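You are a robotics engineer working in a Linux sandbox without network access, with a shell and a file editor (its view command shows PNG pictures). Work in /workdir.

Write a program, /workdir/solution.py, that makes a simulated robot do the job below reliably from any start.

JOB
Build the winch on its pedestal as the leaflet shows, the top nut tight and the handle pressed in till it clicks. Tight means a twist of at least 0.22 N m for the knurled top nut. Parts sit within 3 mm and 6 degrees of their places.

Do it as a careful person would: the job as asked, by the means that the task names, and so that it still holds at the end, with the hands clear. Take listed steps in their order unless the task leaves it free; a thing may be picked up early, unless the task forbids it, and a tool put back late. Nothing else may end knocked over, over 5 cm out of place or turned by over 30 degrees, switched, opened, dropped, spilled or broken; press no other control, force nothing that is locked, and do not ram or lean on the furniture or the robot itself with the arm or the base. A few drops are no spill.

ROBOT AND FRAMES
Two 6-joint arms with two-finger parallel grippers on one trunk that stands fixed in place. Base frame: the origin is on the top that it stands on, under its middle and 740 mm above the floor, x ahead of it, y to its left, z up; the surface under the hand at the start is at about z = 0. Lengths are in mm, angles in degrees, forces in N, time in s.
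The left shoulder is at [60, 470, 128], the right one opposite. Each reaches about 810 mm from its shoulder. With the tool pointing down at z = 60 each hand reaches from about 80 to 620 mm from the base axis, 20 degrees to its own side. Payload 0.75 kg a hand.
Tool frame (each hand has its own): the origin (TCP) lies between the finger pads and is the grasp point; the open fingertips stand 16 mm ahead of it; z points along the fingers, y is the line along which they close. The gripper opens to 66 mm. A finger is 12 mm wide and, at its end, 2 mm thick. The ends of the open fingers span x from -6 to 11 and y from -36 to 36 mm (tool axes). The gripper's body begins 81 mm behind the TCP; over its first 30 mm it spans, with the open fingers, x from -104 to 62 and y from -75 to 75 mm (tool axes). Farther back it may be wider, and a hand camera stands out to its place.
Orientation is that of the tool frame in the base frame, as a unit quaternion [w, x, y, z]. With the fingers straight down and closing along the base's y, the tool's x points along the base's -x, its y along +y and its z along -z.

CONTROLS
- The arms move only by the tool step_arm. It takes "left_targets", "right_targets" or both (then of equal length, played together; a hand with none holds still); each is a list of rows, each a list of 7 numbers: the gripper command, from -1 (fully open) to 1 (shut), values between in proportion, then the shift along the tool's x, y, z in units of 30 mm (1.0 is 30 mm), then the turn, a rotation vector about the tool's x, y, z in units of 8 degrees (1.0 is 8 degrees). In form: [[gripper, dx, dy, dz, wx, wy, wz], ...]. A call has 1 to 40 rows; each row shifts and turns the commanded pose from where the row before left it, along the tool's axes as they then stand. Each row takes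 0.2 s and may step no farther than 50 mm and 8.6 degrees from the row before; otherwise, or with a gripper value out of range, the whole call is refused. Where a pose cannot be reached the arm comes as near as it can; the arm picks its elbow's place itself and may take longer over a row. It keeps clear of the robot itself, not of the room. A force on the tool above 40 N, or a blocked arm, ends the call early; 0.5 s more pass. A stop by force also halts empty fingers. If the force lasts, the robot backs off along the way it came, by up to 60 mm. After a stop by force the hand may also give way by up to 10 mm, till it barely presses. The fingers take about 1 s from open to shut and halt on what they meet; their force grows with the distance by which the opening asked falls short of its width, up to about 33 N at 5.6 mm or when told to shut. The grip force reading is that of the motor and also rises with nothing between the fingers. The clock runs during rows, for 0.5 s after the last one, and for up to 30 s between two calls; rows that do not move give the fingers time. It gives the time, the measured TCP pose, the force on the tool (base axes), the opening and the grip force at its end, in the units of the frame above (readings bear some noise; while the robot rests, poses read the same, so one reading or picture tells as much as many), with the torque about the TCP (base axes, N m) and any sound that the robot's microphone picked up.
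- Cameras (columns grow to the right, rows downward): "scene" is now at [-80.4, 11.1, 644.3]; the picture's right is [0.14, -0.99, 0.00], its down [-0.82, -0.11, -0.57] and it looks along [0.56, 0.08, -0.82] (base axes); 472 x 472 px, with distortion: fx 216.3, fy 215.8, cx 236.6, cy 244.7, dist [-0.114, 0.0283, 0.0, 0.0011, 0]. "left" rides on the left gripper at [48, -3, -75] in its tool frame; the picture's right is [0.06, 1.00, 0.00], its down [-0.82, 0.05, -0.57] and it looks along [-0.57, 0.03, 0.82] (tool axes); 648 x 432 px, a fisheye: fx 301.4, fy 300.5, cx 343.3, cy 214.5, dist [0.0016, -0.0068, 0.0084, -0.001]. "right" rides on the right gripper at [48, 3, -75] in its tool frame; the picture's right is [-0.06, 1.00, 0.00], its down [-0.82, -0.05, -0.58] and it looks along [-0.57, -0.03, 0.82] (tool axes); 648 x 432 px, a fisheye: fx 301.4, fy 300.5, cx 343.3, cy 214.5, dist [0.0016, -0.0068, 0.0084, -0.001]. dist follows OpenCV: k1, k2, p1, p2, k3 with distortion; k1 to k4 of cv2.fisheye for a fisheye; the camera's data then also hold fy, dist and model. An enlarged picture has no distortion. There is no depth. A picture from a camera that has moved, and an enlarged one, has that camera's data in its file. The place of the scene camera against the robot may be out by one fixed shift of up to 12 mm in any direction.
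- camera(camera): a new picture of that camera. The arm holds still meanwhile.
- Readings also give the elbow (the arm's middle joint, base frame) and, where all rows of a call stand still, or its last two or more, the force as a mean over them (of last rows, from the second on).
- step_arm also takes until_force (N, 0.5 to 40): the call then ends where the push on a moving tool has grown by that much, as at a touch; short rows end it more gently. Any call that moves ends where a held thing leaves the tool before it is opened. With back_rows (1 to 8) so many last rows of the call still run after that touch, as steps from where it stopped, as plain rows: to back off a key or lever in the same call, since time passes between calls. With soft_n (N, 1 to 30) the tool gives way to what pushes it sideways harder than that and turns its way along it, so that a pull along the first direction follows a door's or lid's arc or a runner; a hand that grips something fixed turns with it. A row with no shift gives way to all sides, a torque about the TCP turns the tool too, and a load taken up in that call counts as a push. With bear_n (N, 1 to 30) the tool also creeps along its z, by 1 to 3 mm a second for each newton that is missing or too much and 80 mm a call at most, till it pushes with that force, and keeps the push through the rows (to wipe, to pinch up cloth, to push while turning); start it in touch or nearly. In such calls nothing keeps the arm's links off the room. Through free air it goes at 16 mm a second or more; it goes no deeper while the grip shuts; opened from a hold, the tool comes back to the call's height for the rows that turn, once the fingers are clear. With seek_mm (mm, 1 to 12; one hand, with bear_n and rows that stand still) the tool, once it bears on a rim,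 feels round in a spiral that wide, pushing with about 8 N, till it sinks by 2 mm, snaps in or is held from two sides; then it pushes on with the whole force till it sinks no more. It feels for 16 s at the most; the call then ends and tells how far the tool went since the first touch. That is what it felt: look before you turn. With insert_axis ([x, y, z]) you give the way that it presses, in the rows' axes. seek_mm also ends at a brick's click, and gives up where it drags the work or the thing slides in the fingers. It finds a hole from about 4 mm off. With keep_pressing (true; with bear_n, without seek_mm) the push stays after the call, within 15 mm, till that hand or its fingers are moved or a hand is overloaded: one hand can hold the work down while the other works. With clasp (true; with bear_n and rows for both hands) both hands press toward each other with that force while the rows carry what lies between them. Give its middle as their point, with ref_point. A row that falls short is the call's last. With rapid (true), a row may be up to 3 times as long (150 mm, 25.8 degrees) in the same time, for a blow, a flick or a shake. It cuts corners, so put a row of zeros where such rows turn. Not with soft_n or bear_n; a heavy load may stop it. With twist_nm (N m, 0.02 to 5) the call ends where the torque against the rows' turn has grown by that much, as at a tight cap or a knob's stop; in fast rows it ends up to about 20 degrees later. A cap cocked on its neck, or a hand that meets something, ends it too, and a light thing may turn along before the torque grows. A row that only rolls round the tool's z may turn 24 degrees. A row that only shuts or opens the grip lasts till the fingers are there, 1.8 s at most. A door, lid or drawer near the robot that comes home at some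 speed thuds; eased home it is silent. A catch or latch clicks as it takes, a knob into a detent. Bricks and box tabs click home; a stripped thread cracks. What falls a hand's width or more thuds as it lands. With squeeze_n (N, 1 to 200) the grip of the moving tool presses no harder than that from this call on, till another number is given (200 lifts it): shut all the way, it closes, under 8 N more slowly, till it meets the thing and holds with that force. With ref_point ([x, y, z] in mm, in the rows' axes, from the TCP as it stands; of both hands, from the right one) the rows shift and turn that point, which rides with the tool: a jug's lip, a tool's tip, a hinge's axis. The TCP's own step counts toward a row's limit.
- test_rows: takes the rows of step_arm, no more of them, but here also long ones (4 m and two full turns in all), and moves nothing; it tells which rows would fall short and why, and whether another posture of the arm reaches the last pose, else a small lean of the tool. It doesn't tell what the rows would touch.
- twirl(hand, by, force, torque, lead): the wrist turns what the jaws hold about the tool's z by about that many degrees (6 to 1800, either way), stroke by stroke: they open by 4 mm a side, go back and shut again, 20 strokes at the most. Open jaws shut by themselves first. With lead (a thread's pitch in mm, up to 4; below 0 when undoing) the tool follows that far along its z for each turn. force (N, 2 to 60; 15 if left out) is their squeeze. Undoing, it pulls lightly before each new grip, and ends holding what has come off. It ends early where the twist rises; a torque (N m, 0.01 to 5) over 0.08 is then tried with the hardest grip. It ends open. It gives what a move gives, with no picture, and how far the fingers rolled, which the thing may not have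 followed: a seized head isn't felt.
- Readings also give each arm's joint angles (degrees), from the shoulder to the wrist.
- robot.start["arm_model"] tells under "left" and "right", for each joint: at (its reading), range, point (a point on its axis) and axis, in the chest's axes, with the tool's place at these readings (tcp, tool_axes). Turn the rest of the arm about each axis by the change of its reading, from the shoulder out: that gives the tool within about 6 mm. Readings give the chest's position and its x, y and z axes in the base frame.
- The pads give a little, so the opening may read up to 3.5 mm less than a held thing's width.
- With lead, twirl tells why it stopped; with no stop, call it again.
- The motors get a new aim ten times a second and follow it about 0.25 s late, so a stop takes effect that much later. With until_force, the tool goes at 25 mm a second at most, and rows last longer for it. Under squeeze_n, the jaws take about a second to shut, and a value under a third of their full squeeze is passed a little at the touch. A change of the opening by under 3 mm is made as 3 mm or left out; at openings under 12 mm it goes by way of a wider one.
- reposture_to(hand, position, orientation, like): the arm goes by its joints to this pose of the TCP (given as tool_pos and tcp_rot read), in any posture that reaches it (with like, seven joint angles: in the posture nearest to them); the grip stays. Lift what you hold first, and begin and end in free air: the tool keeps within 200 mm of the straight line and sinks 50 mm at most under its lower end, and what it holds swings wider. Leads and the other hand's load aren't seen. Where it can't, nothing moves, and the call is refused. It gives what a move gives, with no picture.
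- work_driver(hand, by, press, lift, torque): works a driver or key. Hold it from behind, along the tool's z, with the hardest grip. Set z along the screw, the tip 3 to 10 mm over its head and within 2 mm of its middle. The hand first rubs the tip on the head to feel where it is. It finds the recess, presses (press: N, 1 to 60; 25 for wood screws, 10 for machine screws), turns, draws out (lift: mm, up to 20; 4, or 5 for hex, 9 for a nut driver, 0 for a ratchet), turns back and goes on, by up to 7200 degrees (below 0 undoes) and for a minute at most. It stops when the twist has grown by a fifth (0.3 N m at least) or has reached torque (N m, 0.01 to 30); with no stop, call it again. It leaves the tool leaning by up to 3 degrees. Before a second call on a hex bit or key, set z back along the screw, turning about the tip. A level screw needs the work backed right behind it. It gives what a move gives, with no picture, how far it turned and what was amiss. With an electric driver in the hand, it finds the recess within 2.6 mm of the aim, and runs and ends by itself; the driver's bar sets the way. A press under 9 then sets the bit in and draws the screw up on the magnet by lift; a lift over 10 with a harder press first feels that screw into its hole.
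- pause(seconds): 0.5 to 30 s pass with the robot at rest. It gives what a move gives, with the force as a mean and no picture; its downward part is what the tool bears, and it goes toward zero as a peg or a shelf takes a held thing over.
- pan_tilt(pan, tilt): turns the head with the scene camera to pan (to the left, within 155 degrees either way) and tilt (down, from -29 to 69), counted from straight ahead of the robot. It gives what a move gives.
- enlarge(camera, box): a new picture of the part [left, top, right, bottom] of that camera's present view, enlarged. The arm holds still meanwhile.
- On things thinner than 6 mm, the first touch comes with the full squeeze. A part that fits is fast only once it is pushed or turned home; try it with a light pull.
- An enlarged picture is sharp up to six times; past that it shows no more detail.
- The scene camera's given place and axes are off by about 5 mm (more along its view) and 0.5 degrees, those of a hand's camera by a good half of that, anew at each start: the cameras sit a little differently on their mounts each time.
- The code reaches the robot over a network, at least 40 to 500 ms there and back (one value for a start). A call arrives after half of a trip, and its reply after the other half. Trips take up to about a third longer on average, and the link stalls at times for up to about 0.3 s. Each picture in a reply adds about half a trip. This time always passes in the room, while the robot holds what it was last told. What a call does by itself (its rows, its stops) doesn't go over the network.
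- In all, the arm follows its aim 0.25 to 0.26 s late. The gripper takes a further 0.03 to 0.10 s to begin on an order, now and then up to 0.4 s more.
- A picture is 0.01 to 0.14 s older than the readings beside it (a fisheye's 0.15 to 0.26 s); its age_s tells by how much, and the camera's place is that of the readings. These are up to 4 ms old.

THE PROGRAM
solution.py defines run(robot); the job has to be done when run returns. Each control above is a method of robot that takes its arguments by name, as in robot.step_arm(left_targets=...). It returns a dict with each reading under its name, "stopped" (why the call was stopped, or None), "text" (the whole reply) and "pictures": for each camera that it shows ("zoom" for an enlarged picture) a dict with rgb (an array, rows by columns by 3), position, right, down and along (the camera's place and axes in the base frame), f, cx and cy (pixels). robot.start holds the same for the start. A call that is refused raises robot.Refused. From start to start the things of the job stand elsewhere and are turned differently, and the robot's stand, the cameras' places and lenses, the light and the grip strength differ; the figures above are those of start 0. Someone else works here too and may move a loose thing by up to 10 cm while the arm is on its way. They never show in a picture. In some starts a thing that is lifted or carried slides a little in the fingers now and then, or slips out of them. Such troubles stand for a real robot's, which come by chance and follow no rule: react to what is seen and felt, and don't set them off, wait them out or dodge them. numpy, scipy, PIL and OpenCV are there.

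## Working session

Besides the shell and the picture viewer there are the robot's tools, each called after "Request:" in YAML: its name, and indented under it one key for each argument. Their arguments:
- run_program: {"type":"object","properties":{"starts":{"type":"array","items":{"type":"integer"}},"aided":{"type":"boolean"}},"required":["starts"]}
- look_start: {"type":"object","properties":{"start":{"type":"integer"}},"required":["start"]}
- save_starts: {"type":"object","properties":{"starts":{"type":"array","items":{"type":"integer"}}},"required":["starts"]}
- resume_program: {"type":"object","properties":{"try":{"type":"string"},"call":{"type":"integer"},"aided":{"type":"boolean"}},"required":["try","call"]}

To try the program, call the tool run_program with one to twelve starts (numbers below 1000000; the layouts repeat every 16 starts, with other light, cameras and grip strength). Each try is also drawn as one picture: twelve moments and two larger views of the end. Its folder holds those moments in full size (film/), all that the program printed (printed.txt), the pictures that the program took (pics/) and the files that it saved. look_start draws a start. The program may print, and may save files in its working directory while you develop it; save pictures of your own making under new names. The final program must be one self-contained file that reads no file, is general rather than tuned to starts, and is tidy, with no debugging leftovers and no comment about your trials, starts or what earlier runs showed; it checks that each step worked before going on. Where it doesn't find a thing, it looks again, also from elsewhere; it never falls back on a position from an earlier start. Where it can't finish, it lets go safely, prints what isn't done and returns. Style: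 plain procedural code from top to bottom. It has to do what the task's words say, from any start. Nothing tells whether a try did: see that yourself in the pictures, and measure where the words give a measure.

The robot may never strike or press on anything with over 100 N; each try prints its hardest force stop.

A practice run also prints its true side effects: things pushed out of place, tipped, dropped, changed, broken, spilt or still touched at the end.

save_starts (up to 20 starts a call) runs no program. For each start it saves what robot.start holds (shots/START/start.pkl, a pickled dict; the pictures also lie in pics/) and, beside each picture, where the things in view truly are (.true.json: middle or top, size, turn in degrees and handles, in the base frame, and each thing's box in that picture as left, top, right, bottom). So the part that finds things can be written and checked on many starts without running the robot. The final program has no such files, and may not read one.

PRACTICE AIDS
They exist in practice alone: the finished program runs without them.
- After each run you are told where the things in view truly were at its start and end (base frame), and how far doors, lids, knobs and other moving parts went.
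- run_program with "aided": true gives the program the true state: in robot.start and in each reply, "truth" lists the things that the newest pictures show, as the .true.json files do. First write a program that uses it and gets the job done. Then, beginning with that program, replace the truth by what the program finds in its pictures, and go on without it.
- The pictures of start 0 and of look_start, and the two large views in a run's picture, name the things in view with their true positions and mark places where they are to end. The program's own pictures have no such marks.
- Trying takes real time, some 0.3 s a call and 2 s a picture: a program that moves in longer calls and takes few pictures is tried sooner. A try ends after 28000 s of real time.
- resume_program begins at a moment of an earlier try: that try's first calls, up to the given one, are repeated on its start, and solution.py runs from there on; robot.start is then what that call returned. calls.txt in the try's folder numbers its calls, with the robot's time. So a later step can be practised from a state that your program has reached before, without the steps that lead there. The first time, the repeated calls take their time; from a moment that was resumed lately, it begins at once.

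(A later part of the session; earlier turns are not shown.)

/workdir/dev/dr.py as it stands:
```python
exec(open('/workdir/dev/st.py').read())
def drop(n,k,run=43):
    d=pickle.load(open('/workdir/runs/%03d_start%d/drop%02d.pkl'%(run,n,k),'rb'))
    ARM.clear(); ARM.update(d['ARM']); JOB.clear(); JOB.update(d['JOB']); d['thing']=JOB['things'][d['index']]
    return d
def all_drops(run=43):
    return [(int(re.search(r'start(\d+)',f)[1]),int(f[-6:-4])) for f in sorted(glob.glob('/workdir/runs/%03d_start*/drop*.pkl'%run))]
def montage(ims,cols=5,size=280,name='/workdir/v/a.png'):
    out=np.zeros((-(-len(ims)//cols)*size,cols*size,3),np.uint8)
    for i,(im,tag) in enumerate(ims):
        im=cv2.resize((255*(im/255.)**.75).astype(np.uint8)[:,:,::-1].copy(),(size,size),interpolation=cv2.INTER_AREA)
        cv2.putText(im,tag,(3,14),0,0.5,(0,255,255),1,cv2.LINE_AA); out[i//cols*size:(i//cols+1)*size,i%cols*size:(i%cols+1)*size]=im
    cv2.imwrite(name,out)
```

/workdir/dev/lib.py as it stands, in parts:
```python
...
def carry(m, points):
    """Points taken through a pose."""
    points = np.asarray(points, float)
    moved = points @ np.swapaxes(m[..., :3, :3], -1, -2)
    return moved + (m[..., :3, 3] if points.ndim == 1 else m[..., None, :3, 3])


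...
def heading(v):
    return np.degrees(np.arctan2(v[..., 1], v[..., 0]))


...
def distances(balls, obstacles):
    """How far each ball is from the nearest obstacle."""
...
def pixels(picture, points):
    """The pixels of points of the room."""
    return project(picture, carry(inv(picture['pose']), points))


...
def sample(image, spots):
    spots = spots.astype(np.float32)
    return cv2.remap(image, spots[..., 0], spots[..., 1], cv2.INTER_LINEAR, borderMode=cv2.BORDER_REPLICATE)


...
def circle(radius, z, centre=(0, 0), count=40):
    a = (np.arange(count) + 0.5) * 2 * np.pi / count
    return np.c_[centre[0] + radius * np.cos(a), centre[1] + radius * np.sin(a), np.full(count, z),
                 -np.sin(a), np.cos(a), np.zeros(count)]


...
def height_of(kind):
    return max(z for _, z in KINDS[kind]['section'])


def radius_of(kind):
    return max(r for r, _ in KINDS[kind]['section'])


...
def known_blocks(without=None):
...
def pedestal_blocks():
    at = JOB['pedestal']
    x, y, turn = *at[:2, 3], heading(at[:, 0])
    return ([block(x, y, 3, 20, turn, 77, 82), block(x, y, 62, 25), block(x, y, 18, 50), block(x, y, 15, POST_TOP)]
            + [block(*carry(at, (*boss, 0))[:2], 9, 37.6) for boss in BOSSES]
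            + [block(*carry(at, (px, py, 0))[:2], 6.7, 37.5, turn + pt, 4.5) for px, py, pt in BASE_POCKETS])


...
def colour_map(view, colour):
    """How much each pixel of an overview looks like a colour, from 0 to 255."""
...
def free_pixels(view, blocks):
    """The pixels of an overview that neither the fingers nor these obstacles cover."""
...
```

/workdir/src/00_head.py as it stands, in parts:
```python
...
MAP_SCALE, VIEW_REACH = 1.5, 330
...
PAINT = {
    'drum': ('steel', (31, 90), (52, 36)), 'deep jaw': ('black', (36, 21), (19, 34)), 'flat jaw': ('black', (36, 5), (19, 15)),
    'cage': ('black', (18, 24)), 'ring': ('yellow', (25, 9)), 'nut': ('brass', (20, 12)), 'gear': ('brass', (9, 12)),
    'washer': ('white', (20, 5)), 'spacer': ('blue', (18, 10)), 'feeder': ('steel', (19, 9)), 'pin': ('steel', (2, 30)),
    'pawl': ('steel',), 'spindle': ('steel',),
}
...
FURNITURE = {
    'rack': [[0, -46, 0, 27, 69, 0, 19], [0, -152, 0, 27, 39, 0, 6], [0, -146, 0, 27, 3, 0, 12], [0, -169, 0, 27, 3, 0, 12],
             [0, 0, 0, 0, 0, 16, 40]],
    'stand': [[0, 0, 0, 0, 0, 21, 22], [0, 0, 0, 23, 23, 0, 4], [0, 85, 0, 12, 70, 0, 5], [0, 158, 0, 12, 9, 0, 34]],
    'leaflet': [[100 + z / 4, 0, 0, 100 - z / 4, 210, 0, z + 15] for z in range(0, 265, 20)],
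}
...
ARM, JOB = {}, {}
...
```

View /workdir/v/a.png

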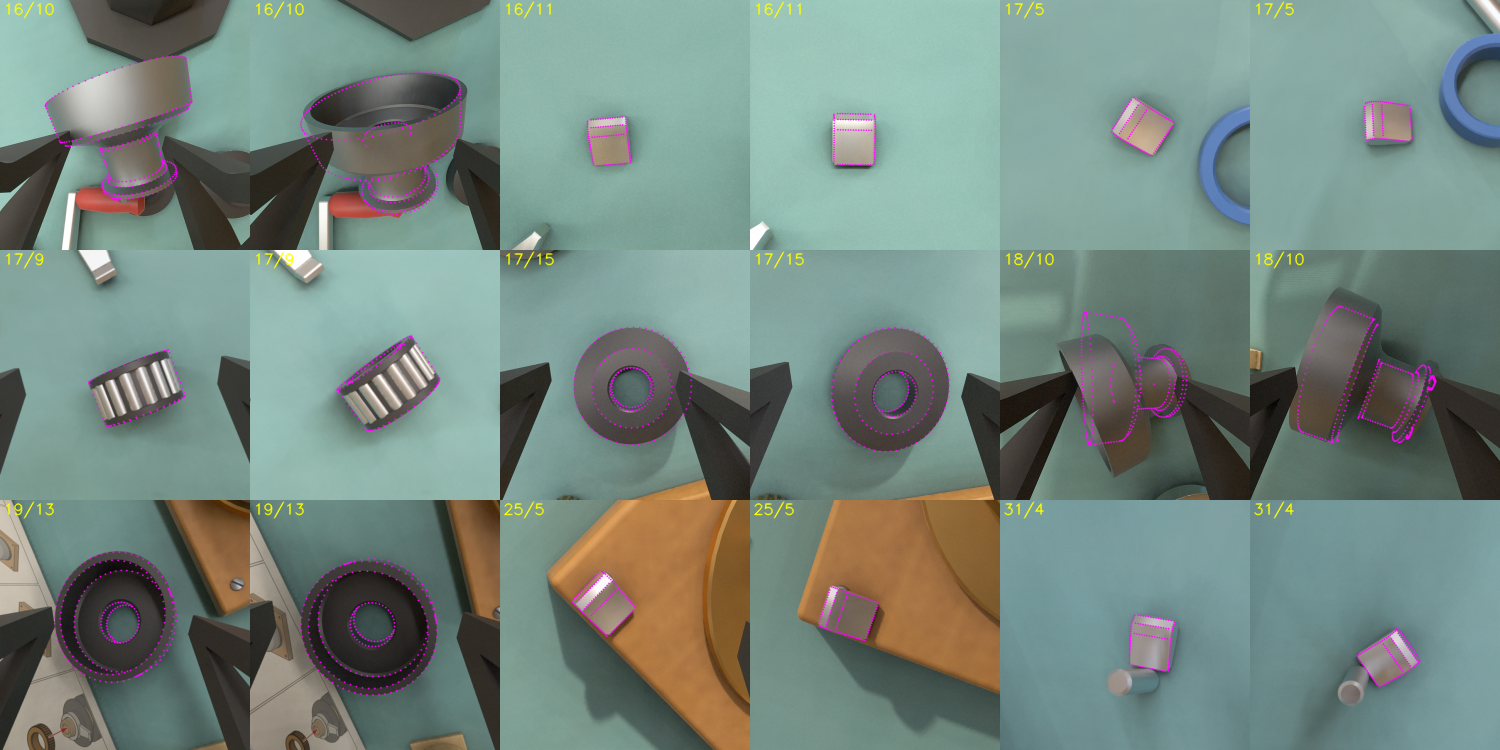

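```bash
cd /workdir && cat > /tmp/tr.py <<'E'
exec(open('/workdir/dev/dr.py').read())
import time
DBG['draw']=False; lib.note=lambda *a:None
OFF={16:(1,-8,-1),17:(2,6,-1),18:(8,-2,1),19:(-2,-5,0),22:(-4,3,0),25:(-11,2,0),26:(-8,-7,0),31:(-6,6,-1)}
def size_of(kind): return np.hypot(radius_of(kind),height_of(kind)/2)
def traces_of(views,thing,count=12):
    kind=thing['kind']; colour=PAINT[kind][0]; size=size_of(kind); blocks=known_blocks()
    wooden=pedestal_blocks()+[[*carry(at,(*b[:2],0))[:2],heading(at[:,0]),*b[3:]] for k,at in JOB['furniture'].items() if k!='leaflet' for b in FURNITURE[k]]
    grey=[b for b in blocks if b not in wooden or colour in('brass','yellow')]
    xs,ys=np.arange(-50,780,4.),np.arange(-570,700,4.); zs=np.r_[0,10,20,30,45,70,100,130,160,183]+min(radius_of(kind),height_of(kind)/2)
    points=np.stack(np.meshgrid(zs,xs,ys,indexing='ij')[1:]+np.meshgrid(zs,xs,ys,indexing='ij')[:1],-1)
    apart=distances(np.insert(points,3,0,axis=3),blocks)
    points=points[(apart>-3)&(apart<min(radius_of(kind),height_of(kind)/2)+8)]
    points=np.vstack([points,np.zeros((-len(points)%1000,3))]).reshape(-1,1000,3)
    total,seen=0,0.5
    for view in views:
        view['free']=free_pixels(view,blocks); free=free_pixels(view,grey)
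        shows=np.maximum(colour_map(view,colour)*free,0.7*colour_map(view,'not mat')*view['free']).astype(np.float32)/255
        inner=0.42*np.sqrt(radius_of(kind)*size)*MAP_SCALE*1.3
        f=np.float32(free)
        around=cv2.GaussianBlur(shows,(0,0),inner+12*MAP_SCALE)/(cv2.GaussianBlur(f,(0,0),inner+12*MAP_SCALE)+0.05)
        blob=cv2.GaussianBlur(shows,(0,0),inner)-around
        spots=pixels(view,points); w=sample(cv2.GaussianBlur(f,(0,0),inner),spots)
        total,seen=total+w*sample(blob,spots),seen+w
    merit=(total/seen).ravel(); points=points.reshape(-1,3)
    merit=merit*np.interp(norm((points-thing['pose'][:3,3])[:,:2],axis=1),(60,300),(1,0.6))
    out=[]
    for k in range(count):
        out.append((merit.max(),points[merit.argmax()])); merit[norm((points-out[-1][1])[:,:2],axis=1)<max(size,15)]=-9
    return out
if __name__=='__main__':
  ranks=[]
  for n,k in all_drops()[int(sys.argv[1])::2]:
    d=drop(n,k); T=d['truth']; th=d['thing']; kind=th['kind']
    if not T or kind=='handle': continue
    for t in JOB['things']:
        if t['state']=='gone': t['state']='lost'
    c=np.array(T['centre'],float)+OFF[n]; t0=time.time()
    out=traces_of(d['views'],th); E=np.array([abs(p-c).max() for m,p in out]); ok=E<max(18,1.4*size_of(kind))*0.7
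    r=ok.argmax() if ok.any() else -1; ranks.append(r)
    if r!=0 or os.environ.get('ALL'): print(n,k,kind,len(d['views']),'tilt',T['tilt'],T['foot_top_z'],'rank',r,(out[E.argmin()][1]-c).round(0),'%.2f'%out[E.argmin()][0],'top',out[0][1].round(0),'%.2f %.0fs'%(out[0][0],time.time()-t0),flush=True)
  print(np.bincount(np.array(ranks)+1))
E
(OMP_NUM_THREADS=1 timeout 570 python /tmp/tr.py 0 > /tmp/o2.txt &  OMP_NUM_THREADS=1 timeout 570 python /tmp/tr.py 1; wait; cat /tmp/o2.txt)
```

```text
16 1 pin 3 tilt 0 [0.0, 30.0] rank 1 [  8.   5. -10.] 0.21 top [ 474. -162.   14.] 0.23 2s
18 10 drum 3 tilt 108 [-23.0, 125.0] rank -1 [ -70. -310.   -7.] 0.02 top [218. 118.  45.] 0.06 4s
22 15 flat jaw 3 tilt 180 [0.0, 15.0] rank -1 [ 364. -260.   10.] 0.01 top [454. 222.   8.] 0.01 3s
25 8 spacer 3 tilt 15 [0.0, 20.0] rank -1 [-50. 239.  -5.] 0.03 top [310.  10.  25.] 0.07 2s
31 4 pawl 3 tilt 90 [-2.0, 9.0] rank -1 [-14. 109.   5.] 0.08 top [422.   6.  27.] 0.15 2s
[ 4 46  1]
16 8 spacer 3 tilt 90 [-747.0, -691.0] rank -1 [  37. 1280.  725.] 0.02 top [462. -22.   5.] 0.02 3s
16 10 drum 3 tilt 104 [-41.0, 145.0] rank 2 [-28.  -3.  -6.] 0.03 top [446. 182.  45.] 0.04 4s
17 9 cage 3 tilt 90 [-5.0, 47.0] rank 3 [-4. -6. -8.] 0.05 top [326.  74. 195.] 0.11 3s
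18 2 gear 3 tilt 0 [37.0, 49.0] rank -1 [ 101. -148.  -38.] 0.01 top [ 318. -322.    6.] 0.03 2s
18 11 pawl 3 tilt 0 [0.0, 14.0] rank 1 [ 1.  2. -1.] 0.31 top [ 282. -250.    7.] 0.32 2s
19 14 ring 3 tilt 0 [126.0, 135.0] rank 4 [-24. -20.   4.] 0.01 top [498. 158.   4.] 0.04 3s
25 11 pawl 3 tilt 0 [0.0, 14.0] rank 2 [ 0. -4.  0.] 0.33 top [278. 122. 190.] 0.37 2s
25 14 ring 3 tilt 163 [0.0, 25.0] rank 5 [ 14. -16.  -8.] 0.06 top [338. 622.   4.] 0.08 3s
26 7 cage 3 tilt 0 [0.0, 24.0] rank 1 [ -6. -10.   0.] 0.11 top [386. -50.  12.] 0.13 2s
31 9 cage 3 tilt 0 [0.0, 24.0] rank -1 [-53. -50.   1.] 0.11 top [ 206. -418.   12.] 0.13 2s
31 14 ring 3 tilt 90 [-742.0, -683.0] rank -1 [ 602. -486.  748.] 0.00 top [366. -18. 188.] 0.07 3s
[ 4 38  2  2  1  1  1]
```

```bash
cd /workdir && sed -i 's/inner+12\*MAP_SCALE/2*inner+8*MAP_SCALE/g' /tmp/tr.py && cat > /tmp/b.py <<'E'
__name__='x'
exec(open('/tmp/tr.py').read())
ims=[]
for n,k in [(18,10),(22,15),(25,8),(31,4),(31,9),(25,14)]:
    d=drop(n,k); T=d['truth']; th=d['thing']; c=np.array(T['centre'],float)+OFF[n]
    for t in JOB['things']:
        if t['state']=='gone': t['state']='lost'
    out=traces_of(d['views'],th); print(n,k,c,[(round(m,2),p.round()) for m,p in out[:3]])
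    for v in d['views'][:3]:
        u=np.clip(pixels(v,c).astype(int),150,840); im=v['rgb'].copy(); im[v['free']==0]//=2
        cv2.circle(im,tuple(map(int,pixels(v,c))),4,(255,0,255),1)
        ims.append((im[u[1]-150:u[1]+150,u[0]-150:u[0]+150],'%d/%d'%(n,k)))
montage(ims,6,250)
E
python /tmp/b.py
```

```text
18 10 [452. 484.  52.] [(np.float64(0.11), array([218., 114.,  45.])), (np.float64(0.05), array([378.,  78.,  45.])), (np.float64(0.05), array([350.,  -2., 205.]))]
22 15 [-114.  230.    8.] [(np.float64(0.01), array([454., 222.,   8.])), (np.float64(0.01), array([254., -30.,  18.])), (np.float64(0.01), array([450., -54.,   8.]))]
25 8 [ 324. -269.   10.] [(np.float64(0.08), array([310.,  10.,  25.])), (np.float64(0.06), array([266.,  82., 188.])), (np.float64(0.04), array([326.,  -6.,   5.]))]
31 4 [532.  65.   2.] [(np.float64(0.15), array([422.,   6.,  27.])), (np.float64(0.14), array([322.,   6.,  27.])), (np.float64(0.14), array([410., -26.,  27.]))]
31 9 [ 283. -372.   11.] [(np.float64(0.17), array([ 210., -418.,   12.])), (np.float64(0.13), array([ 234., -422.,   12.])), (np.float64(0.1), array([ 218., -442.,   12.]))]
25 14 [ 52. 278.  12.] [(np.float64(0.12), array([ 66., 262.,   4.])), (np.float64(0.11), array([334., 622.,   4.])), (np.float64(0.11), array([334., 650.,   4.]))]
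```

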